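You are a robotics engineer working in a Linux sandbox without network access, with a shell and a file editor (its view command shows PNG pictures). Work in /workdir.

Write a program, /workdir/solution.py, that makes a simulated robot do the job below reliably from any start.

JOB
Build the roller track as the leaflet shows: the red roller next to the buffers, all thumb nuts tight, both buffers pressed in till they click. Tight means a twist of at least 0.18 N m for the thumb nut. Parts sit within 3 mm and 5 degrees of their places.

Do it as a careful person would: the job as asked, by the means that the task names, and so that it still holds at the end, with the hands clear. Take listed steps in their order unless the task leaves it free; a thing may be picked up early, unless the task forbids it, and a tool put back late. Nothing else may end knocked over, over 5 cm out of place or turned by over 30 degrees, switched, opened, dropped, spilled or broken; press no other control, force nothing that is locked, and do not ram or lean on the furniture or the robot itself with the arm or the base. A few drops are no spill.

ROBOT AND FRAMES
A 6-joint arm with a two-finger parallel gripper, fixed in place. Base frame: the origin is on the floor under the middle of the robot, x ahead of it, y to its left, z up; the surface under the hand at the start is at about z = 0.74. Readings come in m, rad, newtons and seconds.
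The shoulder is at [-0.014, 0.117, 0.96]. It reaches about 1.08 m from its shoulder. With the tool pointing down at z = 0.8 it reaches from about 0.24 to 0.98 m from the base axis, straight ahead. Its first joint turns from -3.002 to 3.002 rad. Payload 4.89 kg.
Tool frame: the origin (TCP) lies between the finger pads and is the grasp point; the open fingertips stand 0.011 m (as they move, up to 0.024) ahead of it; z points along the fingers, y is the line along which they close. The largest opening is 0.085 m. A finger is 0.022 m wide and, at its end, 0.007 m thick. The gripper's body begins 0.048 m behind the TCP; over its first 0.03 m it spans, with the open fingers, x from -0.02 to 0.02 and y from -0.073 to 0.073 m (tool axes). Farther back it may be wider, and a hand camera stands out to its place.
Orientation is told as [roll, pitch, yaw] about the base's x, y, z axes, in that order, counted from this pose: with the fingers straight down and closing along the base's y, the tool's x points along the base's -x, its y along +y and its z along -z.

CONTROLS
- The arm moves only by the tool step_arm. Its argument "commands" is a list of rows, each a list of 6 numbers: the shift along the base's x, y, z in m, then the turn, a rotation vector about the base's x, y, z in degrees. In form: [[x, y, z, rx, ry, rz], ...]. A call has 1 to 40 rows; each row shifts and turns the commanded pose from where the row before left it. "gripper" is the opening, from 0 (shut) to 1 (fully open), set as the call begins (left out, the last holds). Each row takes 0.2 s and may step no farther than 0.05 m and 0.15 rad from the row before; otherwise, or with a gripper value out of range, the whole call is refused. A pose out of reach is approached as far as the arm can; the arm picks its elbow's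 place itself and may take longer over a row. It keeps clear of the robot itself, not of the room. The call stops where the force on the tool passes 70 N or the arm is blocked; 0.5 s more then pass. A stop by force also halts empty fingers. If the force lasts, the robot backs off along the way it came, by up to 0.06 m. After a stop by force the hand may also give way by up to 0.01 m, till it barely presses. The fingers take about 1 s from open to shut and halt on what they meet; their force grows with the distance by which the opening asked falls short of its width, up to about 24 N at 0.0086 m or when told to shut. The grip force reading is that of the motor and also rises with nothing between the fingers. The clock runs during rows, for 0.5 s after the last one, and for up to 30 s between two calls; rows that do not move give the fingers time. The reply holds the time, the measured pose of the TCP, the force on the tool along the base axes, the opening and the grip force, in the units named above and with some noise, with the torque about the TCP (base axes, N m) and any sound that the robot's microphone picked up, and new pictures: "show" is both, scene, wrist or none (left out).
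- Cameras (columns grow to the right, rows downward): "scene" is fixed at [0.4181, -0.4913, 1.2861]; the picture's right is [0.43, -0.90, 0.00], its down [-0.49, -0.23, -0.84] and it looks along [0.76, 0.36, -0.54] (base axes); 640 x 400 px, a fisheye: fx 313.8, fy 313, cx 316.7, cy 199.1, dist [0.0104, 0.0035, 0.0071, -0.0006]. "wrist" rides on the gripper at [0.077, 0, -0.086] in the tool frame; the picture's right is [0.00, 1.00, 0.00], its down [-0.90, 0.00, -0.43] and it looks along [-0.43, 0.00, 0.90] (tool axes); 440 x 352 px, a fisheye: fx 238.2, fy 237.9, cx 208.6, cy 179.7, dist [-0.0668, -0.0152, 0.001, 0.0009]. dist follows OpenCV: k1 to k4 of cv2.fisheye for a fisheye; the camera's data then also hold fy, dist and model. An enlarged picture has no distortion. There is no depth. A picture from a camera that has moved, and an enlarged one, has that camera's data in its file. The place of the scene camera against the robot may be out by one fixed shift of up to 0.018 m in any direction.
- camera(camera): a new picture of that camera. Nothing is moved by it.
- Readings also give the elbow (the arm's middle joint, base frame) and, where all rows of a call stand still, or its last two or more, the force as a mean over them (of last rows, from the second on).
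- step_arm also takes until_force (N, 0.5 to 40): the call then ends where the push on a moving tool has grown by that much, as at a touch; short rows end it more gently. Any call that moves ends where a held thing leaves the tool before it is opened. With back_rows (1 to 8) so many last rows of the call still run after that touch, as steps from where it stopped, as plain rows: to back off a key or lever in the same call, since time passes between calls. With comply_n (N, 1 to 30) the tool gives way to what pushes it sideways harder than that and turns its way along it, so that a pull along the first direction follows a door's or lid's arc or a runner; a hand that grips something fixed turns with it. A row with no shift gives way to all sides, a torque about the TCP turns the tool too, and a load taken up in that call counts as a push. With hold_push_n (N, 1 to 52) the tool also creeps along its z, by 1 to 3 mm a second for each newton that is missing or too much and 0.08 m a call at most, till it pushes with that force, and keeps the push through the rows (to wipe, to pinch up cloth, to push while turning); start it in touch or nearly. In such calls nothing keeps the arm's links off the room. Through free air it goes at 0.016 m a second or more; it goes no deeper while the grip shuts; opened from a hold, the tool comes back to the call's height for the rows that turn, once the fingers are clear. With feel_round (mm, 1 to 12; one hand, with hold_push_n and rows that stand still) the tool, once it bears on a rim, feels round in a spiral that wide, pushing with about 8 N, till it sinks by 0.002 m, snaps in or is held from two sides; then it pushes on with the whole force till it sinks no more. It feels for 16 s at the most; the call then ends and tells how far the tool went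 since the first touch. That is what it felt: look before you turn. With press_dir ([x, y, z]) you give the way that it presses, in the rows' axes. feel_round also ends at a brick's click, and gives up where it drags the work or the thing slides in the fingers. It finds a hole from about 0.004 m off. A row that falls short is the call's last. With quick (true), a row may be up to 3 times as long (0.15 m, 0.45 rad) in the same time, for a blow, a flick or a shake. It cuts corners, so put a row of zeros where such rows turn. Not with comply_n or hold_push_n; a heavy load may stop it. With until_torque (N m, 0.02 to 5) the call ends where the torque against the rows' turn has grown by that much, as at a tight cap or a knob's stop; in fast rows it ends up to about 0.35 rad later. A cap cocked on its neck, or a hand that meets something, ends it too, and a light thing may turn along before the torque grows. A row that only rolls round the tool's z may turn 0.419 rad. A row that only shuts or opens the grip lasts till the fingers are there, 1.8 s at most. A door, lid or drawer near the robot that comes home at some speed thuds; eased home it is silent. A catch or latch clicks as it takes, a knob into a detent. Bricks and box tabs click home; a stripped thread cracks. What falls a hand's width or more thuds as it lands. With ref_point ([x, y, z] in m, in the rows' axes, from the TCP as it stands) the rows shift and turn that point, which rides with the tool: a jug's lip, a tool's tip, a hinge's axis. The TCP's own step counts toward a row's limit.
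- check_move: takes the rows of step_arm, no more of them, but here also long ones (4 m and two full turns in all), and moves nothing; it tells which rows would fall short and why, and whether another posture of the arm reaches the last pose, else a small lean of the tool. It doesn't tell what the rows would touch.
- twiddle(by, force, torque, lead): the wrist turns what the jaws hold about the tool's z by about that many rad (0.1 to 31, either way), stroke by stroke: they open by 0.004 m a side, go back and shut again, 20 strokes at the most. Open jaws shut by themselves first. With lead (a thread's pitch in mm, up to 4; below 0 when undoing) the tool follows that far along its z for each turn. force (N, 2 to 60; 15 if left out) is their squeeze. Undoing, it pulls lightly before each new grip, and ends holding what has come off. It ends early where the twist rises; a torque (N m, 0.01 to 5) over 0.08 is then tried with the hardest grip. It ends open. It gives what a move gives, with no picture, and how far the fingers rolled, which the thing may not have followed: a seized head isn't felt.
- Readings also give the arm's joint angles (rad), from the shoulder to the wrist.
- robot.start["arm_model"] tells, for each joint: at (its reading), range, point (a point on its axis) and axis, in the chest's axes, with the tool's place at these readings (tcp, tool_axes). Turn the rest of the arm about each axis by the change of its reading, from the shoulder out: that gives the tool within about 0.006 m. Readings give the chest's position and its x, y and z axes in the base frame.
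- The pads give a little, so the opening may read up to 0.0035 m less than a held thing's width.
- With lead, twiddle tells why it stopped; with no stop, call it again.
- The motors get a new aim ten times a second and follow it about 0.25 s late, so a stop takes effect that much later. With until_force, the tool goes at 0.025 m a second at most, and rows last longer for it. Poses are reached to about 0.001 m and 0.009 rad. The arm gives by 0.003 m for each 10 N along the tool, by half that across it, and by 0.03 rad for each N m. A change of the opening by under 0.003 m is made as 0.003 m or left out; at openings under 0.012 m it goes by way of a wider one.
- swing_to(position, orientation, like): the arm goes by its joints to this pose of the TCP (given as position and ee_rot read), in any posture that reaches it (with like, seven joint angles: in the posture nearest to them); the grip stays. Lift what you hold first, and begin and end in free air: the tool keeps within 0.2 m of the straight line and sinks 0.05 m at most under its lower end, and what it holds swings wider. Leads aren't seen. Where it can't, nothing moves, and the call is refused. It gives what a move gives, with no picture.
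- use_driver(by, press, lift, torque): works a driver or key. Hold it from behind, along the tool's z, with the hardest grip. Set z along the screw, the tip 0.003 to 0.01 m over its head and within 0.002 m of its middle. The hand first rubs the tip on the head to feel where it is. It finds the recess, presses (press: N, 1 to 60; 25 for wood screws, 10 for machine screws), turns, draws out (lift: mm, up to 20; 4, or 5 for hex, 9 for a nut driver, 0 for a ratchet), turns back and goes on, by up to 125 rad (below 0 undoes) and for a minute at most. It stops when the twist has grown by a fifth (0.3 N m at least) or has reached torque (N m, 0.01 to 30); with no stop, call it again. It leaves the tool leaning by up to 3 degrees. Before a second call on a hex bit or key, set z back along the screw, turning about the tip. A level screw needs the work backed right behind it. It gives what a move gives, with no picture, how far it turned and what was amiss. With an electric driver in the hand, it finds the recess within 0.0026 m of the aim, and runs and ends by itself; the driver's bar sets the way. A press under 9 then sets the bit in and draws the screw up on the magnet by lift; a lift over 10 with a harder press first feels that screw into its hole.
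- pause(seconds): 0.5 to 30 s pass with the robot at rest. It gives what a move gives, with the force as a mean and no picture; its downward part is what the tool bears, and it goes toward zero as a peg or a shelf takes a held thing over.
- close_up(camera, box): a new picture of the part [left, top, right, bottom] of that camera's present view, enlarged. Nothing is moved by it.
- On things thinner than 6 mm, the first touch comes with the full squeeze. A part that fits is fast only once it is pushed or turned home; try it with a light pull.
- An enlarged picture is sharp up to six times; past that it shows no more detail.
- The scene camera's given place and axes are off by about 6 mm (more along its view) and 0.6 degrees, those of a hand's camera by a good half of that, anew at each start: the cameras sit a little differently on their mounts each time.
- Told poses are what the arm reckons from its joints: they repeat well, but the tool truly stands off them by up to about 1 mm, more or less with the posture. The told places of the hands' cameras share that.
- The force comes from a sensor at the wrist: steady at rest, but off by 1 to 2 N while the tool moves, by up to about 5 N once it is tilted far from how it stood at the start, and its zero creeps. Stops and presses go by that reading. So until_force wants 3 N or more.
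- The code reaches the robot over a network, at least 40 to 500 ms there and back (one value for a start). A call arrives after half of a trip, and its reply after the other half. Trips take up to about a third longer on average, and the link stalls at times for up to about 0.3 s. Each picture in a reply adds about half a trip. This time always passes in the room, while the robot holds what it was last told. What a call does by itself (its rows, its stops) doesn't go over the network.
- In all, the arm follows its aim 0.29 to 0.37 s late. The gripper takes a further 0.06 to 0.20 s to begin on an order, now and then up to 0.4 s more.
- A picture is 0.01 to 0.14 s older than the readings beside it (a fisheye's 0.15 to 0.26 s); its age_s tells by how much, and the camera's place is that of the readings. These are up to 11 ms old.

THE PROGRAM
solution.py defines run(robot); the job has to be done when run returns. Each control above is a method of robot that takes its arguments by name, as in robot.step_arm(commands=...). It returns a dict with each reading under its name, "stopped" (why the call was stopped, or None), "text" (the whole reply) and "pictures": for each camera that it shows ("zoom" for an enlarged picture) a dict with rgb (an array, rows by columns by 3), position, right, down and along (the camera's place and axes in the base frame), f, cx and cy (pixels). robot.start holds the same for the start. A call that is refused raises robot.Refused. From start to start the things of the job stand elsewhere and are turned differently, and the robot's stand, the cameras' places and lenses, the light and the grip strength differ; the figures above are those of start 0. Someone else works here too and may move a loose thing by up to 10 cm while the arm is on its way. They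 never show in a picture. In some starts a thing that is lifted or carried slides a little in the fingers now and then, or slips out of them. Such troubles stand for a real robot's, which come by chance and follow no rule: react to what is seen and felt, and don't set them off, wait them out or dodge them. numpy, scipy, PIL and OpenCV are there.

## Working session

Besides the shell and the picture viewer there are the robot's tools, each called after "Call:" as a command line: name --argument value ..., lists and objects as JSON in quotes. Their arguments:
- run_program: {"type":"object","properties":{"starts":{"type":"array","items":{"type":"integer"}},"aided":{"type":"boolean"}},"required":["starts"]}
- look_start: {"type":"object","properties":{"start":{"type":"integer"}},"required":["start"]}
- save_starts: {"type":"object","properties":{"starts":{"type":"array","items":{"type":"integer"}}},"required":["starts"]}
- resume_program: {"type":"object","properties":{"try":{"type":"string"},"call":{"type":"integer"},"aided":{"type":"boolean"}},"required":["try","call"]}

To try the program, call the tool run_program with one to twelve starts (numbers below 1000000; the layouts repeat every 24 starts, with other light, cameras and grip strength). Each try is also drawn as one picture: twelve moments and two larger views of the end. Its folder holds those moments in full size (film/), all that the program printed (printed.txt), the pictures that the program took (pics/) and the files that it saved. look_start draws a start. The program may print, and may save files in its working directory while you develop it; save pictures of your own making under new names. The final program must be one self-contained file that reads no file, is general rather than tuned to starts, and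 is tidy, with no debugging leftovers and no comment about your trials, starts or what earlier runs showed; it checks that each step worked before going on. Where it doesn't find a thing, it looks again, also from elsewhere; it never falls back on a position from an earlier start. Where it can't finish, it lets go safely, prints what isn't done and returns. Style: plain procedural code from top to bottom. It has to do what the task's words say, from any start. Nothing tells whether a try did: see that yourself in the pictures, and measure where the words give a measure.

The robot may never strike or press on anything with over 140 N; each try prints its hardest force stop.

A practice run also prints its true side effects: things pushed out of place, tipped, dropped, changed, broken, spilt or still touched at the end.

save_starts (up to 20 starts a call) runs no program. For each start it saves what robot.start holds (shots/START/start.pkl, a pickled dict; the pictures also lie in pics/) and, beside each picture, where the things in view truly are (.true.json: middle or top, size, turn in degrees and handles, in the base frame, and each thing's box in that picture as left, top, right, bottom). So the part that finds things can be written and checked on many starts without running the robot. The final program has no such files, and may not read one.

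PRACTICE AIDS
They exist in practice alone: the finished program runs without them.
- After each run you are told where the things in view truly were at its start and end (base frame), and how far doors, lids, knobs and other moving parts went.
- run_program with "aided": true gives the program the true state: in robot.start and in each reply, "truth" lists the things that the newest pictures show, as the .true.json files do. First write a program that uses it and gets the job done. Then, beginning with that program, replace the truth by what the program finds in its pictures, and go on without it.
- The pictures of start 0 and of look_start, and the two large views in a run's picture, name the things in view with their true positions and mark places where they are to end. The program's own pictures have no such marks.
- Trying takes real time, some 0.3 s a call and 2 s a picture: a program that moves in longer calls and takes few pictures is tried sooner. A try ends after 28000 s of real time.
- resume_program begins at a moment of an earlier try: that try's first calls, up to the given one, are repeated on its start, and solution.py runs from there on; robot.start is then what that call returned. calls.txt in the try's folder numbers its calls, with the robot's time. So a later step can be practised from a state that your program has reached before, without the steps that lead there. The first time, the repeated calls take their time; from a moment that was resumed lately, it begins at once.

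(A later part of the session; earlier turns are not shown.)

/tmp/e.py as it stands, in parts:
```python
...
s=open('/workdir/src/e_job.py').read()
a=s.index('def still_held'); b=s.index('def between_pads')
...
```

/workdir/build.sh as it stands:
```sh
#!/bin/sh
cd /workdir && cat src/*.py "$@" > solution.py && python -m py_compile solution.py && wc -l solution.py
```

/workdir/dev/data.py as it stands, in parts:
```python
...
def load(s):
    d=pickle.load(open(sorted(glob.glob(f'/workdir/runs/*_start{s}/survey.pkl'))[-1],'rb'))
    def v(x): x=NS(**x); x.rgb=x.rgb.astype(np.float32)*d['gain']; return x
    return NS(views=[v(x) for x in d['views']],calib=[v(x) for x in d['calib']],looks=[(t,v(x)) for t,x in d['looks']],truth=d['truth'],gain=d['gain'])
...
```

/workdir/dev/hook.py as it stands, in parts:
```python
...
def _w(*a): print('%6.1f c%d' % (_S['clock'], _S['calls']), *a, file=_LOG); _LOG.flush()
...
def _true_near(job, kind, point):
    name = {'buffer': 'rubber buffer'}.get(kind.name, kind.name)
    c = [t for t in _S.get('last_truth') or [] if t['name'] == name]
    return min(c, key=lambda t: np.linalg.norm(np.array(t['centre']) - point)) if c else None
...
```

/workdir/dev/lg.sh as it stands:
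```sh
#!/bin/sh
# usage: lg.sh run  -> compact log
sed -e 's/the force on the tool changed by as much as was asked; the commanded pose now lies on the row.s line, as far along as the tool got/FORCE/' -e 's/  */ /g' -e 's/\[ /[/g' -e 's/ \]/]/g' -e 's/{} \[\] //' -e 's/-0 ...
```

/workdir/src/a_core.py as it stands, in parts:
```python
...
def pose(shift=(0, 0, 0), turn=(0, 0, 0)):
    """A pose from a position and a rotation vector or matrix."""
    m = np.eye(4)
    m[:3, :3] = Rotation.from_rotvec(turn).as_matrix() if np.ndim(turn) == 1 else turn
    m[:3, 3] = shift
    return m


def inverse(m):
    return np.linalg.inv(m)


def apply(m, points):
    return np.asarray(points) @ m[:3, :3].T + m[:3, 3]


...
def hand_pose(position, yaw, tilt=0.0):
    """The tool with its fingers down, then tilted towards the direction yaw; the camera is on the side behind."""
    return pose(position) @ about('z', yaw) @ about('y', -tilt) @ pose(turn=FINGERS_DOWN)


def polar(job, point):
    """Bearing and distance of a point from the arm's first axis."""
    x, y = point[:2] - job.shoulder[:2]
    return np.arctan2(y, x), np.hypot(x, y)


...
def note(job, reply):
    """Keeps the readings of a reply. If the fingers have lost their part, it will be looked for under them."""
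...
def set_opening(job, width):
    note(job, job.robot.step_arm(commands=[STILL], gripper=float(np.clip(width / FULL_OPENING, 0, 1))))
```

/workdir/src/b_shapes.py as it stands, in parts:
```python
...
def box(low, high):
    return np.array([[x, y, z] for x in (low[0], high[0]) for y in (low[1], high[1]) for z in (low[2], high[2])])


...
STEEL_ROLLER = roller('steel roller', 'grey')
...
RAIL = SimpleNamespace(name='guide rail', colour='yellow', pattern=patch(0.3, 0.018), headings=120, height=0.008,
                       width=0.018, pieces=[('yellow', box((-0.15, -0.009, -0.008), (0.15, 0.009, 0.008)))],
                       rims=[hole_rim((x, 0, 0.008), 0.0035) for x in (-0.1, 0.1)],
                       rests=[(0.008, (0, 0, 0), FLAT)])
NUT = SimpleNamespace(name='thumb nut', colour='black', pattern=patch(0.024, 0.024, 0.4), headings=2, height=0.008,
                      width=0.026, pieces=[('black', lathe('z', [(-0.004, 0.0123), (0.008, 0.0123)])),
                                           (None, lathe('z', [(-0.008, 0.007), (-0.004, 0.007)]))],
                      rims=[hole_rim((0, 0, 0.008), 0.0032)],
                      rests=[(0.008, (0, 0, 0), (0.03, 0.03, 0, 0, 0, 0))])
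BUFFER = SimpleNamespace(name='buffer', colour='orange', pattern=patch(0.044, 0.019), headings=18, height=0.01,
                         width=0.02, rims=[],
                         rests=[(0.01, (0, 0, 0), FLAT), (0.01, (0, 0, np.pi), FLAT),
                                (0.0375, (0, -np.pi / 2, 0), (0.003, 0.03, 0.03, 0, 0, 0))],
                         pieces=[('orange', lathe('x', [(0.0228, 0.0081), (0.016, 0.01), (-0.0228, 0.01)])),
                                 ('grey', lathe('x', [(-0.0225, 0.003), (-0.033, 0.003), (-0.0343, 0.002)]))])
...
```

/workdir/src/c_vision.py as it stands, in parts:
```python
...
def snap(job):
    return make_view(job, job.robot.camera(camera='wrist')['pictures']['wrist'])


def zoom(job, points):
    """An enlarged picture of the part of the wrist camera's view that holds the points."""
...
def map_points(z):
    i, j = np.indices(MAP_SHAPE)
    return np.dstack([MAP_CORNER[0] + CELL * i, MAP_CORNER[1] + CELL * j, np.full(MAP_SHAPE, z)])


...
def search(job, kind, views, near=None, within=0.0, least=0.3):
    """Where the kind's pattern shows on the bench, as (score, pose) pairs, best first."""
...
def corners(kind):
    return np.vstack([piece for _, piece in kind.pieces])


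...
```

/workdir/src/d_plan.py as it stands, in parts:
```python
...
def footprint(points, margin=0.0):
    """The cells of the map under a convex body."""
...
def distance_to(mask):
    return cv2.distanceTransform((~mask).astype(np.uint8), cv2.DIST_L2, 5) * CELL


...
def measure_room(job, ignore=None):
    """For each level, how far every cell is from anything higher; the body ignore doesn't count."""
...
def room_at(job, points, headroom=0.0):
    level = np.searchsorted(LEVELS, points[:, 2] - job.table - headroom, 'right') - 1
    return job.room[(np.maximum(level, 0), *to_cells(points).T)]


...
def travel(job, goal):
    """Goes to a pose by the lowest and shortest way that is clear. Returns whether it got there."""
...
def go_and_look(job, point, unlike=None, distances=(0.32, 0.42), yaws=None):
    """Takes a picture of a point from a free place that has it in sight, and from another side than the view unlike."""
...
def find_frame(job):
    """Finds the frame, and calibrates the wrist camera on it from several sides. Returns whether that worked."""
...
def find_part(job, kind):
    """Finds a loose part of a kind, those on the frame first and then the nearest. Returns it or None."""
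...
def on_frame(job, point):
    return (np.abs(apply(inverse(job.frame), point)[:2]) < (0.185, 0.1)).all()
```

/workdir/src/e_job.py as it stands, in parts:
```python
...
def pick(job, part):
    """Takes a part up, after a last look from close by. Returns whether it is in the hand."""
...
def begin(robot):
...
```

```bash
cd /workdir && dev/lg.sh 023_start36 190 | grep -v "identify" | awk '$1>470 && $1<800' | cut -c1-200
```

```text
 471.1 c237 shut 0.0
 480.4 c241 descend free off [0.06 -0.5 0.3] [0. 0.11 -0.26]
 483.2 c242 pushed [0.6645, -0.0638, 0.8149] [0.3, -0.7, 4.5]
 487.7 c244 press_home True
 487.7 c244 check_seat True
 487.7 c244 STEP red roller True
 487.7 c244 search guide rail 12 0.89@0.792,-0.185 0.86@0.850,-0.252
 496.9 c246 search guide rail 1 0.98@0.792,-0.185 0.96@0.850,-0.252
 502.9 c250 grasp cost 0.00 crowd 0.28 open 32 final True tilt 0 r 0.755 spare 0.171 [0. 0 18.81 0 0. 0.]
 508.2 c253 fit 58 pick guide rail share 0.77 moved [-0.69 -0.89 0 0 0 -0.04] at [790.67 -185.1 748.]
 515.8 c256 descend free off [0.53 0.4 -0.21] [0.29 0.11 -0.11]
 517.5 c257 shut 0.018
 519.9 c258 pick guide rail True 0.018
 525.3 c261 fit 59 frame_in_place assembly share 0.91 moved [0.44 -1.13 0 0 0 0.08] at [578.33 -154.09 740.]
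 525.3 c262 fit 60 measure_load guide rail share 0.89 moved [0.18 -0.38 0 0. 0 0.05] at [635.26 -209.97 831.6]
 525.3 c262 true-est in tool axes [-0.92 0.15 0.6] yaw -134.0 tilt 0 [0.823, 0.84] held [-0.61 0 18.6 0 -0.11 0.]
 532.2 c265 reply stopped in row 4: FORCE [0.6359, -0.2098, 0.8108] [-0.3, 0.0, -0.2] 0.018
 532.2 c265 descend TOUCH off [0.1 -0.26 7.2] [0.23 0 0.35]
 532.2 c265 lower_home True
 539.6 c269 fit 61 look_at_frame assembly share 0.70 moved [0.15 0.17 0 0 0 -0.06] at [577.19 -153.39 740.]
 539.6 c270 fit 62 check_seat guide rail share 0.30 moved [-0.71 0.33 0 0. 0 -0.19] at [634.6 -210.07 792.]
 539.6 c270 check_seat False
 542.5 c272 search guide rail 1 0.82@0.667,-0.190
 550.9 c278 search guide rail 1 0.92@0.850,-0.252
 557.0 c282 grasp cost 0.00 crowd 0.14 open 32 final True tilt 0 r 0.828 spare 0.098 [0. 0 18.81 0 0. 0.]
 564.5 c285 fit 69 pick guide rail share 0.76 moved [-0.58 -0.25 0 0. 0 -0.04] at [847.85 -252.1 748.]
 572.1 c288 descend free off [0.55 0.5 -0.11] [0.17 -0.4 -0.27]
 573.8 c289 shut 0.018
 576.2 c290 pick guide rail True 0.018
 581.5 c293 fit 70 frame_in_place assembly share 0.90 moved [0.44 -1.4 0 0 0 0.12] at [578.5 -154.05 740.]
 581.5 c294 fit 71 measure_load guide rail share 0.88 moved [0.06 -0.29 0 0. 0 0.04] at [635.24 -209.96 832.1]
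 581.5 c294 true-est in tool axes [-0.91 0.27 0.1] yaw -134.0 tilt 0 [0.824, 0.841] held [-0.42 0 18.7 0 0.4 0.]
 584.4 c295 reply stopped in row 8: FORCE [0.6361, -0.21, 0.8264] [-0.5, 0.3, 0.4] 0.018
 584.4 c295 descend TOUCH off [0.39 -0.61 22.7] [-0.06 0.11 0.06]
 601.8 c296 pushed [0.636, -0.2104, 0.8258] [3.3, 3.6, 4.4]
 601.8 c296 reply {'the tool went since the first touch': [0.0, -0.0005, -0.0008]} [] [0.636, -0.2104, 0.8258] [3.3, 3.6, 4.4] 0.018
 608.4 c299 fit 72 look_at_frame assembly share 0.58 moved [0.01 0.05 0 0 0 0.08] at [577.17 -153.35 740.]
 608.4 c299 search frame 1 0.64@0.578,-0.150 0.23@0.463,-0.042 0.13@0.685,-0.255
 608.4 c299 fit 73 look_at_frame assembly share 0.58 moved [-2.65 -2.08 0 0 0 -0.04] at [577.16 -153.35 740.]
 616.0 c302 fit 74 frame_in_place assembly share 0.86 moved [-0.38 -0.11 0 0. 0 0.16] at [576.98 -153.7 740.]
 616.0 c303 fit 75 measure_load guide rail share 0.92 moved [-0.12 -0.11 0 0. 0 -0.04] at [635.31 -210.38 832.]
 616.0 c303 true-est in tool axes [-0.76 -0.34 -1.] yaw 46.0 tilt 1 [0.823, 0.843] held [-0.29 0 18.7 0 0.4 0.]
 618.9 c304 reply stopped in row 8: FORCE [0.6348, -0.2107, 0.8256] [-0.8, 0.2, 0.9] 0.018
 618.9 c304 descend TOUCH off [-0.29 -0.73 21.9] [0. -0.29 0.23]
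 625.0 c305 pushed [0.6328, -0.2116, 0.8255] [0.8, -0.1, 0.2]
 625.0 c305 reply stopped in row 3: it sank and bears again, or is held from two sides; the commanded pose is now the measured one {'the tool went since the first touch': [-0.0018, -0.001, -
 631.4 c308 fit 76 look_at_frame assembly share 0.48 moved [-0.16 -0.55 0 0 0. -0.18] at [577.45 -153.85 740.]
 631.4 c308 search frame 1 0.60@0.573,-0.147 0.20@0.463,-0.042 0.11@0.620,-0.307 0.10@0.733,-0.190
 631.4 c308 fit 77 look_at_frame assembly share 0.48 moved [-1.12 -7.97 0 0 0. -0.21] at [577.45 -153.84 740.]
 639.4 c311 fit 78 frame_in_place assembly share 0.84 moved [-0.3 0.45 0 0. 0 0.22] at [576.92 -153.75 740.]
 639.4 c312 fit 79 measure_load guide rail share 0.94 moved [-0.15 -0.16 0 0. 0 -0.03] at [635.46 -211.07 831.9]
 639.4 c312 true-est in tool axes [-1.14 0.2 -1.1] yaw 45.0 tilt 1 [0.822, 0.844] held [-0.15 0 18.7 0 0.4 0.]
 642.4 c313 reply stopped in row 8: FORCE [0.6352, -0.211, 0.8254] [-0.7, 0.2, 0.6] 0.018
 642.4 c313 descend TOUCH off [-0.1 -0.46 21.7] [0.11 -0.57 -0.12]
 647.5 c314 pushed [0.6333, -0.212, 0.8253] [0.6, 0.7, 0.9]
 647.5 c314 reply stopped in row 3: it sank and bears again, or is held from two sides; the commanded pose is now the measured one {'the tool went since the first touch': [-0.0019, -0.001, -
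 654.1 c317 fit 80 look_at_frame assembly share 0.51 moved [0.14 0.05 0 0 0 0.16] at [577.51 -153.71 740.]
 654.1 c317 search frame 1 0.60@0.573,-0.147 0.19@0.460,-0.047 0.11@0.620,-0.307 0.10@0.733,-0.190
 654.1 c317 fit 81 look_at_frame assembly share 0.51 moved [-1.02 -7.94 0 0 0 -0.06] at [577.5 -153.75 740.]
 654.1 c317 lower_home False
 666.4 c321 reply stopped in row 5: FORCE [0.3901, -0.4606, 0.7651] [-1.2, 0.0, 1.3] 0.018
 666.4 c321 descend TOUCH off [0.15 -0.32 4.4] [0.4 -0.17 -0.21]
 671.6 c324 put_down None
 675.1 c326 search guide rail 1 0.96@0.390,-0.457
 680.9 c330 grasp cost 0.00 crowd 0.00 open 32 final True tilt 0 r 0.565 spare 0.252 [0. 0 18.81 0 0. 0.]
 685.7 c333 fit 83 pick guide rail share 0.77 moved [-0.58 -0.2 0 0. 0 -0.07] at [390.27 -458.03 748.]
 693.3 c336 descend free off [-0.57 -0.47 -0.31] [-0.17 -0.29 -0.43]
 694.7 c337 shut 0.018
 697.1 c338 pick guide rail True 0.018
 704.7 c341 fit 84 frame_in_place assembly share 0.89 moved [0.29 -0.34 0 0 0 0.03] at [577.95 -153.74 740.]
 704.7 c342 fit 85 measure_load guide rail share 0.88 moved [0.49 -0.18 0 0. 0 0.04] at [634.94 -210.95 832.5]
 704.7 c342 true-est in tool axes [-1.4 -0.13 0.51] yaw 46.0 tilt 1 [0.823, 0.841] held [0.15 0 18.5 0 0.29 0.]
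 707.5 c343 reply stopped in row 7: FORCE [0.6361, -0.2102, 0.8264] [-0.3, 0.5, 0.7] 0.018
 707.5 c343 descend TOUCH off [0.43 -0.11 22.9] [-0.12 0.17 -0.28]
 713.5 c344 pushed [0.635, -0.2104, 0.8261] [0.8, 1.2, 0.0]
 713.5 c344 reply stopped in row 3: it sank and bears again, or is held from two sides; the commanded pose is now the measured one {'the tool went since the first touch': [-0.001, -0.0005, -
 720.0 c347 fit 86 look_at_frame assembly share 0.62 moved [-0.39 0.95 0 0 0 -0.01] at [576.55 -153.32 740.]
 727.1 c350 fit 87 frame_in_place assembly share 0.90 moved [0.4 -1.88 0 0 0 0.15] at [578.19 -154.35 740.]
 727.1 c351 fit 88 measure_load guide rail share 0.94 moved [-0.06 -0.4 0 0. 0 0.06] at [634.68 -209.36 831.9]
 727.1 c351 true-est in tool axes [-0.93 -0.43 -0.1] yaw 46.0 tilt 1 [0.823, 0.842] held [0.22 0 18.5 0 0.29 0.]
 730.0 c352 reply stopped in row 8: FORCE [0.6356, -0.2099, 0.8262] [-0.5, 0.3, 0.3] 0.018
 730.0 c352 descend TOUCH off [0.94 -0.14 22.7] [-0.11 0.29 0.11]
 747.4 c353 pushed [0.6358, -0.2105, 0.8256] [2.8, -0.1, -4.1]
 747.4 c353 reply {'the tool went since the first touch': [0.0002, -0.0008, -0.0007]} [] [0.6358, -0.2105, 0.8256] [2.8, -0.1, -4.1] 0.0185
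 753.9 c356 fit 89 look_at_frame assembly share 0.58 moved [0.22 -0.51 0 0 0 0.06] at [577.08 -153.52 740.]
 753.9 c356 search frame 1 0.65@0.575,-0.152 0.23@0.463,-0.042 0.13@0.685,-0.255
 753.9 c356 fit 90 look_at_frame assembly share 0.58 moved [0.74 -2.19 0 0 0 -0.02] at [577.09 -153.48 740.]
 761.8 c359 fit 91 frame_in_place assembly share 0.90 moved [0.72 -1.27 0 0 0 0.07] at [578.5 -153.88 740.]
 761.8 c360 fit 92 measure_load guide rail share 0.94 moved [0.01 -0.83 0 0. 0 0.11] at [635.09 -209.26 832.]
 761.8 c360 true-est in tool axes [-2.01 -0.4 -1.] yaw 46.0 tilt 1 [0.824, 0.843] held [0.21 0 18.5 0 0.29 0.]
 764.7 c361 reply stopped in row 8: FORCE [0.6355, -0.2099, 0.8254] [-0.7, 0.3, 0.1] 0.018
 764.7 c361 descend TOUCH off [0.26 -0.01 21.9] [-0.17 -0.29 0.17]
 782.1 c362 pushed [0.6365, -0.2075, 0.8244] [-5.1, -10.9, 2.1]
 782.1 c362 reply {'the tool went since the first touch': [0.0009, 0.0022, -0.0009]} [] [0.6365, -0.2075, 0.8244] [-5.1, -10.9, 2.1] 0.018
 788.9 c365 fit 93 look_at_frame assembly share 0.57 moved [0.3 0.37 0 0 0 0.03] at [577.02 -153.05 740.]
 788.9 c365 search frame 1 0.65@0.575,-0.150 0.23@0.463,-0.042 0.13@0.685,-0.255
 788.9 c365 fit 94 look_at_frame assembly share 0.58 moved [-0.83 -3.6 0 0 0 0.01] at [577.01 -153.1 740.]
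 788.9 c365 lower_home False
```

View /workdir/runs/023_start36/film.png

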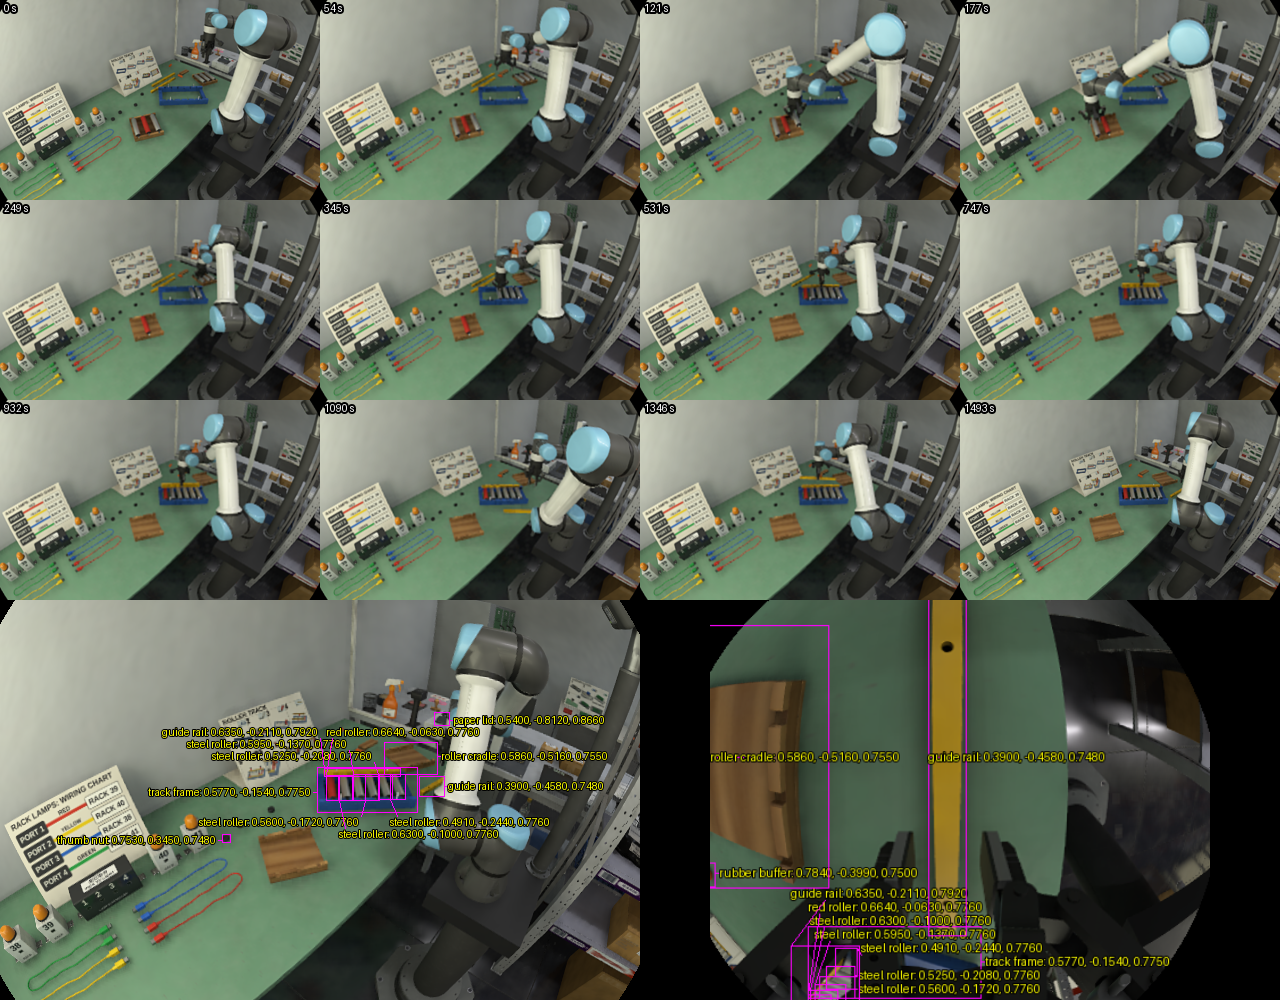

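```bash
cd /workdir && cat > dev/stats.py <<'E'
import sys,glob,re,collections,numpy as np
np.set_printoptions(precision=2,suppress=True,linewidth=200)
S=collections.defaultdict(list); M=collections.defaultdict(list); T=collections.defaultdict(list); W=collections.defaultdict(list)
for r in sys.argv[1:]:
  for f in sorted(glob.glob('/workdir/runs/%s*/log.txt'%r)):
    st=f.split('/')[-2].split('start')[1]; best=None; kind=None
    for l in open(f):
        m=re.search(r'fit (\d+) (\w+) ([a-z ]+) share (\S+) moved \[(.*?)\]',l)
        if m:
            k=(m[2],m[3]); sh=float(m[4]); kind=m[3] if m[3]!='assembly' else kind
            if m[2]=='identify': best=max(best or (0,),(sh,st+':'+m[1],k)); continue
            S[k].append((sh,st+':'+m[1])); M[k].append(np.array(m[5].split(),float))
        if best and 'identify' not in l: S[best[2]].append(best[:2]); best=None
        m=re.search(r'true-est in tool axes \[(.*?)\]',l)
        if m: T[kind].append(np.array(m[1].split(),float))
        m=re.search(r' pick ([a-z ]+) True (\S+)',l)
        if m: W[m[1]].append(float(m[2])*1e3)
for k in sorted(S):
    v=sorted(S[k]); print('%-15s %-13s n=%3d med %.2f low'%(*k,len(v),v[len(v)//2][0]),' '.join('%.2f(%s)'%x for x in v[:5]), ('maxmove',np.abs(M[k]).max(0)) [1] if M[k] else '')
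for k in T: a=np.array(T[k]); print('true-est',k,len(a),'mean',a.mean(0),'sd',a.std(0),'min',a.min(0),'max',a.max(0))
for k in W: print('width',k,min(W[k]),max(W[k]))
E
python dev/stats.py 023
```

```text
calibrate       assembly      n= 16 med 0.78 low 0.71(40:1) 0.71(40:2) 0.72(38:1) 0.73(37:2) 0.73(38:2) [5.06 3.76 0.69 0.   0.   0.52]
check_seat      buffer        n= 14 med 0.89 low 0.74(40:128) 0.75(37:123) 0.76(40:141) 0.78(37:111) 0.79(41:116) [0.   0.66 1.24 0.   0.   0.  ]
check_seat      guide rail    n= 15 med 0.82 low 0.30(36:62) 0.45(41:62) 0.48(42:64) 0.72(43:76) 0.75(43:66) [1.6  1.24 0.   0.   0.   0.38]
check_seat      red roller    n=  8 med 0.94 low 0.90(40:66) 0.91(38:56) 0.92(36:56) 0.92(37:57) 0.94(39:56) [1.26 0.77 0.   0.   0.   0.26]
check_seat      steel roller  n= 40 med 0.95 low 0.91(40:29) 0.92(37:39) 0.92(40:20) 0.92(42:38) 0.93(37:30) [1.49 0.97 0.   0.   0.   0.44]
check_seat      thumb nut     n= 28 med 0.81 low 0.72(37:89) 0.72(37:99) 0.72(41:96) 0.72(43:82) 0.72(43:90) [0.4  0.79 0.   0.   0.   1.27]
frame_in_place  assembly      n=127 med 0.86 low 0.62(38:101) 0.62(40:137) 0.63(43:113) 0.69(37:18) 0.70(37:36) [1.   2.04 0.   0.   0.   0.22]
identify        buffer        n= 31 med 0.86 low 0.79(40:113) 0.80(42:116) 0.81(40:117) 0.82(37:100) 0.82(43:125) 
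identify        guide rail    n= 25 med 0.93 low 0.20(36:66) 0.65(43:58) 0.68(43:69) 0.73(42:65) 0.74(38:63) 
identify        red roller    n=  8 med 0.95 low 0.92(41:51) 0.94(36:51) 0.94(37:52) 0.94(40:61) 0.95(38:49) 
identify        steel roller  n= 42 med 0.94 low 0.89(39:15) 0.90(36:15) 0.90(36:24) 0.90(40:15) 0.90(43:6) 
identify        thumb nut     n= 34 med 0.88 low 0.79(43:91) 0.83(37:92) 0.85(37:94) 0.85(38:69) 0.86(38:75) 
look_at_frame   assembly      n=166 med 0.71 low 0.47(36:159) 0.47(36:160) 0.48(36:113) 0.48(36:114) 0.48(36:117) [ 2.68 10.28  6.3   0.    0.    1.07]
measure_load    buffer        n= 14 med 0.78 low 0.56(38:102) 0.56(43:130) 0.71(40:138) 0.72(43:114) 0.75(37:121) [0.82 0.52 0.   0.   0.   0.14]
measure_load    guide rail    n= 37 med 0.93 low 0.44(40:70) 0.86(36:102) 0.88(36:140) 0.88(36:71) 0.88(36:85) [1.48 0.83 0.   0.   0.   0.16]
measure_load    red roller    n=  8 med 0.91 low 0.80(43:54) 0.87(38:54) 0.89(40:64) 0.90(37:55) 0.91(41:54) [0.36 0.42 0.   0.   0.   0.22]
measure_load    steel roller  n= 40 med 0.88 low 0.61(41:45) 0.65(38:9) 0.67(39:36) 0.68(42:45) 0.69(39:18) [0.71 0.9  0.   0.   0.   0.37]
measure_load    thumb nut     n= 28 med 0.94 low 0.68(41:94) 0.72(42:87) 0.75(43:80) 0.75(43:88) 0.82(39:90) [1.04 0.51 0.   0.   0.   0.  ]
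pick            buffer        n= 31 med 0.92 low 0.83(38:112) 0.85(42:103) 0.86(37:115) 0.86(40:115) 0.88(39:109) [0.8  0.86 0.24 0.   0.   0.57]
pick            guide rail    n= 24 med 0.76 low 0.00(42:58) 0.46(40:68) 0.65(36:110) 0.74(42:60) 0.74(42:66) [10.    4.58  0.    0.    0.    0.15]
pick            red roller    n=  8 med 0.87 low 0.86(38:52) 0.86(42:52) 0.86(43:52) 0.87(37:53) 0.87(41:52) [0.7  0.53 0.   0.   0.   0.07]
pick            steel roller  n= 43 med 0.87 low 0.74(40:25) 0.74(40:48) 0.75(39:16) 0.76(38:7) 0.80(43:7) [1.5  2.49 0.25 0.   0.01 0.31]
pick            thumb nut     n= 34 med 0.84 low 0.70(43:92) 0.78(37:83) 0.78(39:76) 0.78(42:79) 0.79(41:90) [0.75 0.56 0.   0.   0.   0.  ]
true-est steel roller 40 mean [-0.15  0.07 -0.16] sd [0.63 0.32 1.08] min [-1.53 -0.7  -4.11] max [1.86 0.68 0.91]
true-est red roller 8 mean [-0.1  -0.05  0.21] sd [0.65 0.27 0.25] min [-0.9 -0.4 -0.2] max [0.9  0.39 0.7 ]
true-est guide rail 37 mean [-2.07 -0.01 -0.42] sd [8.62 0.31 0.75] min [-53.66  -0.54  -2.91] max [0.91 0.61 0.66]
true-est thumb nut 28 mean [ 0.42  0.16 -0.2 ] sd [0.45 0.33 0.44] min [-0.63 -0.54 -0.9 ] max [1.39 0.83 0.7 ]
true-est buffer 14 mean [2.93 0.03 4.78] sd [0.37 0.38 0.42] min [ 2.31 -0.39  4.05] max [3.54 1.14 5.53]
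width steel roller 29.2 29.7
width red roller 29.5 29.7
width guide rail 17.9 18.9
width thumb nut 24.7 25.6
width buffer 17.9 53.199999999999996
```

```bash
cd /workdir && dev/lg.sh 023_start43 200 | grep -v "identify" | awk '($1>840 && $1<925) || ($1>1735 && $1<1800)' ; echo; dev/lg.sh 023_start42 200 | grep -v "identify" | awk '($1>520 && $1<680)'
```

```text
 841.2 c349 press_home True
 841.2 c349 check_seat True
 841.2 c349 STEP thumb nut True
 844.6 c351 search thumb nut 1 0.77@0.782,-0.035
 848.7 c355 grasp cost 0.00 crowd 0.00 open 40 final True tilt 0 r 0.723 spare 0.204 [0. 0 19.48 0 0. 0.]
 853.9 c358 fit 84 pick thumb nut share 0.84 moved [0.41 -0.02 0 0 0 -0.] at [782.29 -36.65 748.]
 861.5 c361 descend free off [0.51 0.05 -0.18] [-0.11 0.29 0.01]
 863.1 c362 shut 0.0253
 865.5 c363 pick thumb nut True 0.0253
 867.1 c364 reply stopped in row 4: the held thing left the tool; the commanded pose is now the measured one [0.7207, -0.1501, 0.8356] [-0.3, 0.2, 0.1] 0.0
 867.1 c364 TRAVEL SHORT [245.9 208.58 -47.2]
 867.1 c364 lower_home False
 869.3 c366 search thumb nut 1 0.76@0.807,-0.072
 871.7 c368 search thumb nut 1 0.76@0.802,-0.075
 876.0 c372 grasp cost 0.00 crowd 0.39 open 40 final True tilt 0 r 0.745 spare 0.181 [0. 0 19.48 0 0. 0.]
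 883.0 c375 fit 86 pick thumb nut share 0.84 moved [0.46 0.08 0 0 0. -0.] at [802.11 -74.57 748.]
 890.5 c378 descend free off [-0.41 0.37 0.12] [-0.11 0.17 0.]
 892.2 c379 shut 0.0253
 894.5 c380 pick thumb nut True 0.0253
 901.0 c383 fit 87 frame_in_place assembly share 0.93 moved [0.1 0.4 0 0. 0 -0.07] at [566.37 -267.94 740.]
 901.0 c384 fit 88 measure_load thumb nut share 0.75 moved [0.05 0.17 0 0 0. -0.] at [475.29 -358.41 838.5]
 901.0 c384 true-est in tool axes [0.48 0.32 -0.5] yaw 124.0 tilt 1 [0.83, 0.847] held [-0.52 0 19.6 0 -0.17 0.]
 905.6 c386 reply stopped in row 5: FORCE [0.4742, -0.358, 0.8336] [-0.5, -0.9, 0.7] 0.0253
 905.6 c386 descend TOUCH off [0.07 0.03 7.5] [-0.23 -0.34 0.31]
 905.6 c386 lower_home True
1736.1 c566 fit 120 pick buffer share 0.97 moved [-0.51 -0.29 0 0 0 0.08] at [886.71 -485.28 750.]
1743.6 c569 descend free off [-0.59 -0.29 -0.27] [0.16 -0.41 -0.03]
1745.2 c570 shut 0.0184
1747.6 c571 pick buffer True 0.0184
1752.3 c572 reply stopped in row 17: the held thing left the tool; the commanded pose is now the measured one {'heard': 'thud'} [] [0.7517, -0.3454, 0.8906] [-0.6, -0.3, 0.2] 0.0
1752.3 c572 TRAVEL SHORT [2.25 -2.29 72.33]
1752.3 c572 put_down None
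1755.8 c574 search buffer 1 0.90@0.723,-0.390
1758.0 c576 search buffer 1 0.90@0.723,-0.390
1763.3 c580 grasp cost 1.50 crowd 0.00 open 34 final False tilt 0 r 0.770 spare 0.156 [0. 0 16.25 0 0. 180.]
1768.8 c583 fit 124 pick buffer share 0.97 moved [-0.76 -0.32 0 0 0 -0.12] at [724.03 -390.97 750.]
1776.4 c586 descend free off [0.57 -0.33 0.05] [-0.11 -0.23 0.03]
1777.8 c587 shut 0.0179
1780.2 c588 pick buffer True 0.0179
1790.8 c592 reply stopped in row 3: FORCE [0.6903, -0.0094, 0.7668] [-0.3, -0.4, 0.5] 0.0179
1790.8 c592 descend TOUCH off [0.3 0.6 6.55] [-0.17 0.11 0.26]
1795.9 c595 put_down None
1799.0 c597 search buffer 1 0.93@0.690,-0.010

 521.5 c245 press_home True
 521.5 c245 check_seat True
 521.5 c245 STEP red roller True
 521.5 c245 search guide rail 13 0.92@0.747,-0.237 0.89@0.805,-0.325
 530.0 c247 search guide rail 1 0.99@0.805,-0.325 0.98@0.747,-0.235
 536.2 c251 grasp cost 0.29 crowd 0.14 open 32 final True tilt 0 r 0.727 spare 0.194 [12. 0 18.81 0 0. 0.]
 541.8 c254 fit 58 pick guide rail share 0.00 moved [0. 0 0. 0 0. 0.] at [747.46 -237.07 748.]
 541.8 c254 pick guide rail False 0.032
 544.6 c256 search guide rail 1 0.97@0.805,-0.327 0.70@0.730,-0.320
 547.8 c258 search guide rail 1 0.97@0.805,-0.325 0.95@0.728,-0.317
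 554.3 c262 grasp cost 1.69 crowd 0.63 open 25 final True tilt 5 r 0.812 spare 0.131 [12. -1.78 20.39 5. 0 0.]
 562.1 c265 fit 60 pick guide rail share 0.74 moved [-0.87 -0.16 0 0 0 -0.04] at [803.54 -324.12 748.]
 570.2 c268 descend free off [0.51 -0.62 -0.09] [0.07 -0.38 -0.22]
 571.8 c269 shut 0.018
 574.3 c270 pick guide rail True 0.018
 580.4 c273 fit 61 frame_in_place assembly share 0.89 moved [0.23 -0.47 0 0 0 0.04] at [498.72 -230.01 740.]
 580.4 c274 fit 62 measure_load guide rail share 0.96 moved [0.36 -0.12 0 0. 0 -0.06] at [537.05 -300.46 832.16]
 580.4 c274 true-est in tool axes [0.17 -0.54 -0.84] yaw -151.0 tilt 0 [0.825, 0.841] held [12.39 0 20.25 0 0.39 0.]
 587.8 c277 reply stopped in row 3: FORCE [0.5274, -0.3069, 0.8144] [-0.1, 0.5, 1.5] 0.018
 587.8 c277 descend TOUCH off [0.35 -0.48 9.06] [0.12 -0.24 0.24]
 587.8 c277 lower_home True
 595.8 c281 fit 63 look_at_frame assembly share 0.70 moved [-0.08 0.12 0 0 0 0.1] at [498.16 -229.65 740.]
 595.8 c282 fit 64 check_seat guide rail share 0.48 moved [-1.52 -0.21 0 0. 0 -0.38] at [536.52 -301.25 792.]
 598.6 c283 shut 0.0
 608.0 c287 descend free off [-0.04 0.02 -0.1] [-0.4 -0.11 -0.47]
 611.0 c288 pushed [0.5378, -0.3005, 0.8239] [-1.5, 0.2, 4.6]
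 615.7 c290 press_home True
 615.7 c290 check_seat True
 615.7 c290 STEP guide rail True
 657.1 c315 search leaflet 13 0.88@0.932,-0.212
 657.1 c315 survey None
 657.1 c315 search guide rail 13 0.92@0.730,-0.320 0.49@0.537,-0.320
 676.7 c317 search guide rail 1 0.98@0.730,-0.320 0.46@0.645,-0.227
```

```bash
cd /workdir && dev/lg.sh 023_start40 200 | grep -v "identify" | awk '($1>690 && $1<790) || ($1>1915 && $1<1975)' ; echo; dev/lg.sh 023_start37 200 | grep -v "identify" | awk '($1>1435 && $1<1490)'; echo; dev/lg.sh 023_start38 200 | grep  "grasp\|shut" | tail -12; for s in 36 37 38 39 40 41 42 43; do echo $s $(grep "true-est" runs/023_start$s/log.txt | sed 's/.*axes \[\([^]]*\)\].*/\1/' | awk '{printf "%.1f/%.1f ", $1,$3}'); done
```

```text
 691.5 c288 search guide rail 1 0.97@0.850,-0.255 0.96@0.775,-0.142
 698.6 c292 grasp cost 1.29 crowd 0.42 open 32 final True tilt 5 r 0.729 spare 0.176 [-12. 1.81 20.69 -5. 0 0.]
 705.4 c295 fit 68 pick guide rail share 0.46 moved [10. 4.58 0 0 0 -0.15] at [780.15 -153.59 748.]
 714.3 c298 descend free off [0.55 -0.47 -0.69] [-0.19 0 0.02]
 716.2 c299 shut 0.0179
 719.0 c300 pick guide rail True 0.0179
 724.9 c303 fit 69 frame_in_place assembly share 0.92 moved [0.09 -0.19 0 0. 0 -0.03] at [558.96 -89.4 740.]
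 724.9 c304 fit 70 measure_load guide rail share 0.44 moved [0.55 0.29 0 0 0 -0.01] at [619.92 -36.12 832.07]
 724.9 c304 true-est in tool axes [-53.66 0.06 -0.93] yaw -48.0 tilt 1 [0.824, 0.841] held [-11.51 0 20.13 0 0 0.]
 724.9 c304 lower_home False
 739.7 c308 reply stopped in row 4: FORCE [0.5286, -0.3402, 0.7678] [0.3, 0.0, 1.0] 0.0179
 739.7 c308 descend TOUCH off [0.11 -0.2 5.67] [-0.17 0.23 -0.06]
 745.5 c311 put_down None
 748.1 c313 search guide rail 1 0.97@0.598,-0.340
 751.5 c315 search guide rail 1 0.98@0.595,-0.340
 757.6 c319 grasp cost 0.00 crowd 0.00 open 32 final True tilt 0 r 0.633 spare 0.296 [0. 0 18.81 0 0. 0.]
 765.0 c322 fit 72 pick guide rail share 0.75 moved [-0.02 0.05 0 0 0 -0.06] at [593.34 -339.98 748.]
 773.9 c325 descend free off [0.16 -0.22 -0.11] [-0.11 -0.29 -0.04]
 775.8 c326 shut 0.0179
 778.5 c327 pick guide rail True 0.0179
 786.4 c330 fit 73 frame_in_place assembly share 0.93 moved [0.02 0 0 0 0 0.01] at [558.87 -89.57 740.]
 786.4 c331 fit 74 measure_load guide rail share 0.95 moved [0.63 0.31 0 0 0 -0.06] at [620.55 -36.4 831.9]
 786.4 c331 true-est in tool axes [-0.09 -0.5 -0.1] yaw -48.0 tilt 0 [0.823, 0.841] held [-0.38 0 18.7 0 0.29 0.]
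1924.7 c542 fit 115 pick buffer share 0.86 moved [0.07 -0.73 0 0 0 0.02] at [973.91 -411.5 749.64]
1933.6 c545 descend free off [-0.2 -0.04 0.13] [-0.23 0.33 0.16]
1936.2 c546 shut 0.052
1940.3 c548 pick buffer False 0.072
1946.9 c550 search buffer 1 0.92@0.975,-0.412 0.85@0.945,-0.535
1951.9 c554 grasp cost 3.77 crowd 0.16 open 72 final False tilt 43 r 1.002 spare 0.017 [-6.91 -4.29 14.93 24.86 20.13 -99.72]
1962.3 c557 fit 119 pick buffer share 0.88 moved [-0.02 -0.32 0 0 0 0.14] at [973.49 -411.36 749.92]
1971.2 c560 descend free off [0.07 -0.35 0.28] [0.1 -0.1 0.07]
1973.8 c561 shut 0.0524

1438.8 c446 grasp cost 1.75 crowd 0.00 open 40 final False tilt 15 r 0.975 spare 0.014 [-3.76 0 20.51 0 -15. 0.]
1445.1 c449 fit 91 pick thumb nut share 0.84 moved [0.45 0.25 0 0 0. -0.] at [988. 300.44 748.]
1453.3 c452 descend free off [-0.18 0.03 -0.21] [0.4 -0.01 -0.01]
1455.3 c453 shut 0.0
1459.3 c455 pick thumb nut False 0.04
1462.3 c457 search thumb nut 1 0.75@0.925,0.320 0.48@0.900,0.380
1465.1 c459 search thumb nut 1 0.79@0.925,0.320 0.47@0.898,0.380
1470.0 c463 grasp cost 1.75 crowd 0.00 open 40 final False tilt 15 r 0.921 spare 0.068 [-3.76 0 20.51 0 -15. 0.]
1476.5 c466 fit 93 pick thumb nut share 0.81 moved [0.02 0.11 0 0 0 -0.] at [923.8 319.77 748.]
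1484.8 c469 descend free off [-0.44 -0.79 -0.51] [-0.16 -0.13 0.03]
1486.6 c470 shut 0.0252
1489.2 c471 pick thumb nut True 0.0252

1486.0 c471 grasp cost 2.45 crowd 0.01 open 34 final False tilt 62 r 0.882 spare 0.179 [18.33 0 18.57 43.55 0 174.65]
1504.7 c478 shut 0.0189
1533.3 c492 grasp cost 0.00 crowd 0.00 open 34 final True tilt 60 r 0.616 spare 0.264 [21.64 0 13.65 0 60. 0.]
1549.2 c499 shut 0.0185
1576.1 c513 shut 0.0
1598.0 c526 grasp cost 2.77 crowd 0.00 open 52 final False tilt 28 r 0.957 spare 0.025 [5.73 -2.67 18.57 37.63 -8.34 150.91]
1613.9 c533 shut 0.0185
1649.5 c548 grasp cost 1.50 crowd 0.00 open 34 final False tilt 0 r 0.659 spare 0.268 [0. 0 16.25 0 0. 0.]
1662.8 c555 shut 0.0185
1685.3 c569 grasp cost 0.00 crowd 0.00 open 34 final True tilt 60 r 0.725 spare 0.011 [21.64 0 13.65 0 60. 0.]
1701.7 c576 shut 0.0185
1729.2 c590 shut 0.0
36 -1.5/0.2 -1.2/0.9 -0.3/-0.6 -1.0/-0.2 -0.8/-0.4 -0.7/0.4 -0.9/0.6 -0.9/0.1 -0.8/-1.0 -1.1/-1.1 -1.4/0.5 -0.9/-0.1 -2.0/-1.0 -1.3/-0.2 0.9/-1.0 -1.7/-1.3 -0.7/-0.1 -0.8/-0.3 -0.5/-0.2 -0.6/0.3 -1.5/-1.4 -0.2/-2.1 -0.4/-0.1 -0.9/-0.4 -0.5/-0.9 -0.1/0.4 -1.3/-1.2 -1.7/-2.9
37 0.3/0.1 -0.2/0.1 0.1/0.0 0.0/-0.0 0.0/-0.0 0.5/0.2 -0.6/-0.7 -0.8/0.2 0.9/0.0 0.4/-0.9 0.2/-0.2 0.3/0.1 3.1/5.0 2.4/4.8
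38 1.5/-3.2 -0.6/0.6 -0.9/0.6 -0.3/-0.3 0.0/-0.5 -0.7/-0.0 0.1/-0.1 -0.4/-0.2 0.6/0.6 1.4/-0.6 0.1/0.4 0.4/0.4 2.3/4.8 3.0/4.0
39 -0.5/0.1 1.9/-4.1 0.1/0.4 -0.1/-0.7 -0.1/0.0 -0.2/0.2 0.6/0.7 -0.4/-0.1 0.3/-0.3 0.4/-0.3 1.0/-0.6 0.3/-0.5 3.5/4.6 3.1/5.2
40 -0.0/0.6 0.2/0.3 0.4/-3.7 -0.3/-0.0 -0.8/0.9 0.9/0.7 -53.7/-0.9 -0.1/-0.1 -0.1/-0.4 0.7/-0.2 1.2/-0.4 0.6/0.7 1.1/-0.1 3.3/4.7 3.1/4.9
41 -0.1/0.8 -0.5/0.3 0.0/0.2 -0.7/-0.3 -0.0/0.0 -0.4/0.2 -0.3/-0.3 -0.3/-0.2 0.4/0.1 0.8/-0.6 -0.0/-0.8 0.6/-0.8 2.4/4.7 3.2/4.4
42 -0.5/0.2 -0.5/-0.1 0.6/0.1 -0.1/-0.6 -0.9/0.2 -0.9/-0.2 0.2/-0.8 -0.8/0.1 -0.4/-0.4 -0.6/-0.0 0.1/-0.7 -0.1/0.2 2.9/5.5 3.2/4.2
43 -0.4/0.4 0.1/0.4 0.4/0.9 0.1/0.1 0.5/-0.0 0.7/0.2 -0.2/0.6 -0.4/0.1 0.7/-0.6 0.5/-0.5 -0.0/0.3 0.2/0.1 2.8/4.6 2.5/5.5
```

```bash
cd /workdir && for s in 37 38 39 41; do grep "STEP guide rail" runs/023_start$s/log.txt | tail -1; sed -n "$(grep 'STEP guide rail' runs/023_start$s/log.txt | tail -1 | sed 's/.* c\([0-9]*\) .*/\1/')p" runs/023_start$s/calls.txt; done
cat > dev/exp4.py <<'E'

import zlib
_rng = np.random.default_rng(1); _D = []
def _drop(job, point, h):
    kind = job.held.kind
    a = _rng.uniform(0, 6.28); d = np.array([np.cos(a), np.sin(a), 0])
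    b = polar(job, point)[0]
    measure_room(job)
    travel(job, pose(np.r_[point[:2], job.table + h] - 0.03 * d, hand_pose(point, b + _rng.uniform(-1, 1), _rng.uniform(-0.15, 0.15))[:3, :3]))
    w = job.width; job.held = None
    note(job, job.robot.step_arm(commands=[[*(0.035 * d).round(4), 0, 0, 0]] * 3, gripper=(w + 0.012) / 0.085))
    set_opening(job, 0.04)
    at = np.r_[point[:2], job.table + kind.height]
    first = go_and_look(job, at)
    t = _true_near(job, kind, at); c = np.array(t['centre'])
    _w('DROP', kind.name, at, '->', c, 'yaw', t['yaw'], 'tilt', t['tilt'], t['foot_top_z'], 'in frame', apply(inverse(job.frame), c) * 1e3)
    if np.linalg.norm(c[:2] - at[:2]) > 0.04: first = go_and_look(job, np.r_[c[:2], at[2]])
    around = apply(pose(c, (0, 0, np.radians(t['yaw']))), corners(kind) * 1.1)
    z1 = zoom(job, around); second = go_and_look(job, np.r_[c[:2], at[2]], unlike=first); z2 = zoom(job, around)
    _D.append(dict(kind=kind.name, truth=t, at=at, frame=job.frame, mount=job.mount, gain=job.gain, done=[s.done for s in job.steps], views=[{k: x for k, x in vars(v).items() if k != 'rgb'} for v in (first, z1, second, z2)]))
    pickle.dump(_D, open('drops.pkl', 'wb'))
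    return c
def _exp(robot):
    job = begin(robot); job.misses = []
    clock = robot.start['clock']; global _rng; _rng = np.random.default_rng(int(abs(job.eye[0] * 1e7 + clock * 10 + job.gain[0] * 1e8)))
    if clock > 10:
        src = min(_SRC, key=lambda k: abs(k[0] - clock))[1]
        st = pickle.loads(zlib.decompress(open('/workdir/runs/%s/state8.pkl' % src, 'rb').read()))
        for step, d in zip(job.steps, st.pop('done')): step.done = d
        vars(job).update(st); job.heights = np.round(job.heights.astype(float), 4)
        job.views = [SimpleNamespace(**{**v, 'rgb': v['rgb'].astype(np.float32)}) for v in pickle.load(open('/workdir/runs/%s/views%d.pkl' % (src, job.surveys), 'rb'))]
        job.lens = snap(job); measure_room(job)
        kinds = [NUT] * 4 + [BUFFER] * 2
    else:
        find_frame(job); kinds = [NUT] * 4 + [BUFFER] * 2 + [RAIL] * 2 + [STEEL_ROLLER] * 2
    for kind in kinds:
        for _ in range(3):
            if kind.name in job.leads and not job.leads[kind.name]: break
            part = find_part(job, kind)
            if part and pick(job, part): break
        if not job.held: continue
        if clock > 10 or kind is STEEL_ROLLER:
            point = apply(job.frame, [_rng.uniform(-0.14, 0.14), _rng.uniform(-0.07, 0.07), 0]); h = 0.13
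        else:
            measure_room(job)
            spots = map_points(job.table + 0.002)[::12, ::12].reshape(-1, 3)
            r = np.linalg.norm(spots[:, :2] - job.shoulder[:2], axis=1)
            ok = np.minimum(room_at(job, spots), distance_to(~job.bench)[::12, ::12].ravel()) * (r < 0.85) * (r > 0.5) * ~np.array([on_frame(job, s) for s in spots])
            point = spots[np.argsort(-ok)[_rng.integers(6)]]; h = _rng.uniform(0.08, 0.15)
        c = _drop(job, point, h)
        job.heights[footprint(c + box((-0.02, -0.02, 0), (0.02, 0.02, 0)))] = 0.025
_run = _exp
_SRC = []
E

```

```text
 673.0 c305 STEP guide rail True
305 673.0 s step_arm
 577.1 c312 STEP guide rail True
312 577.1 s step_arm
 656.2 c310 STEP guide rail True
310 656.2 s step_arm
 662.9 c312 STEP guide rail True
312 662.9 s step_arm
```

```bash
cd /workdir && sed -i "s/^_SRC = \[\]/_SRC = [(673.0, '023_start37'), (577.1, '023_start38'), (656.2, '023_start39'), (662.9, '023_start41')]/" dev/exp4.py && ./build.sh dev/hook.py dev/exp4.py
```

```text
1291 solution.py
```

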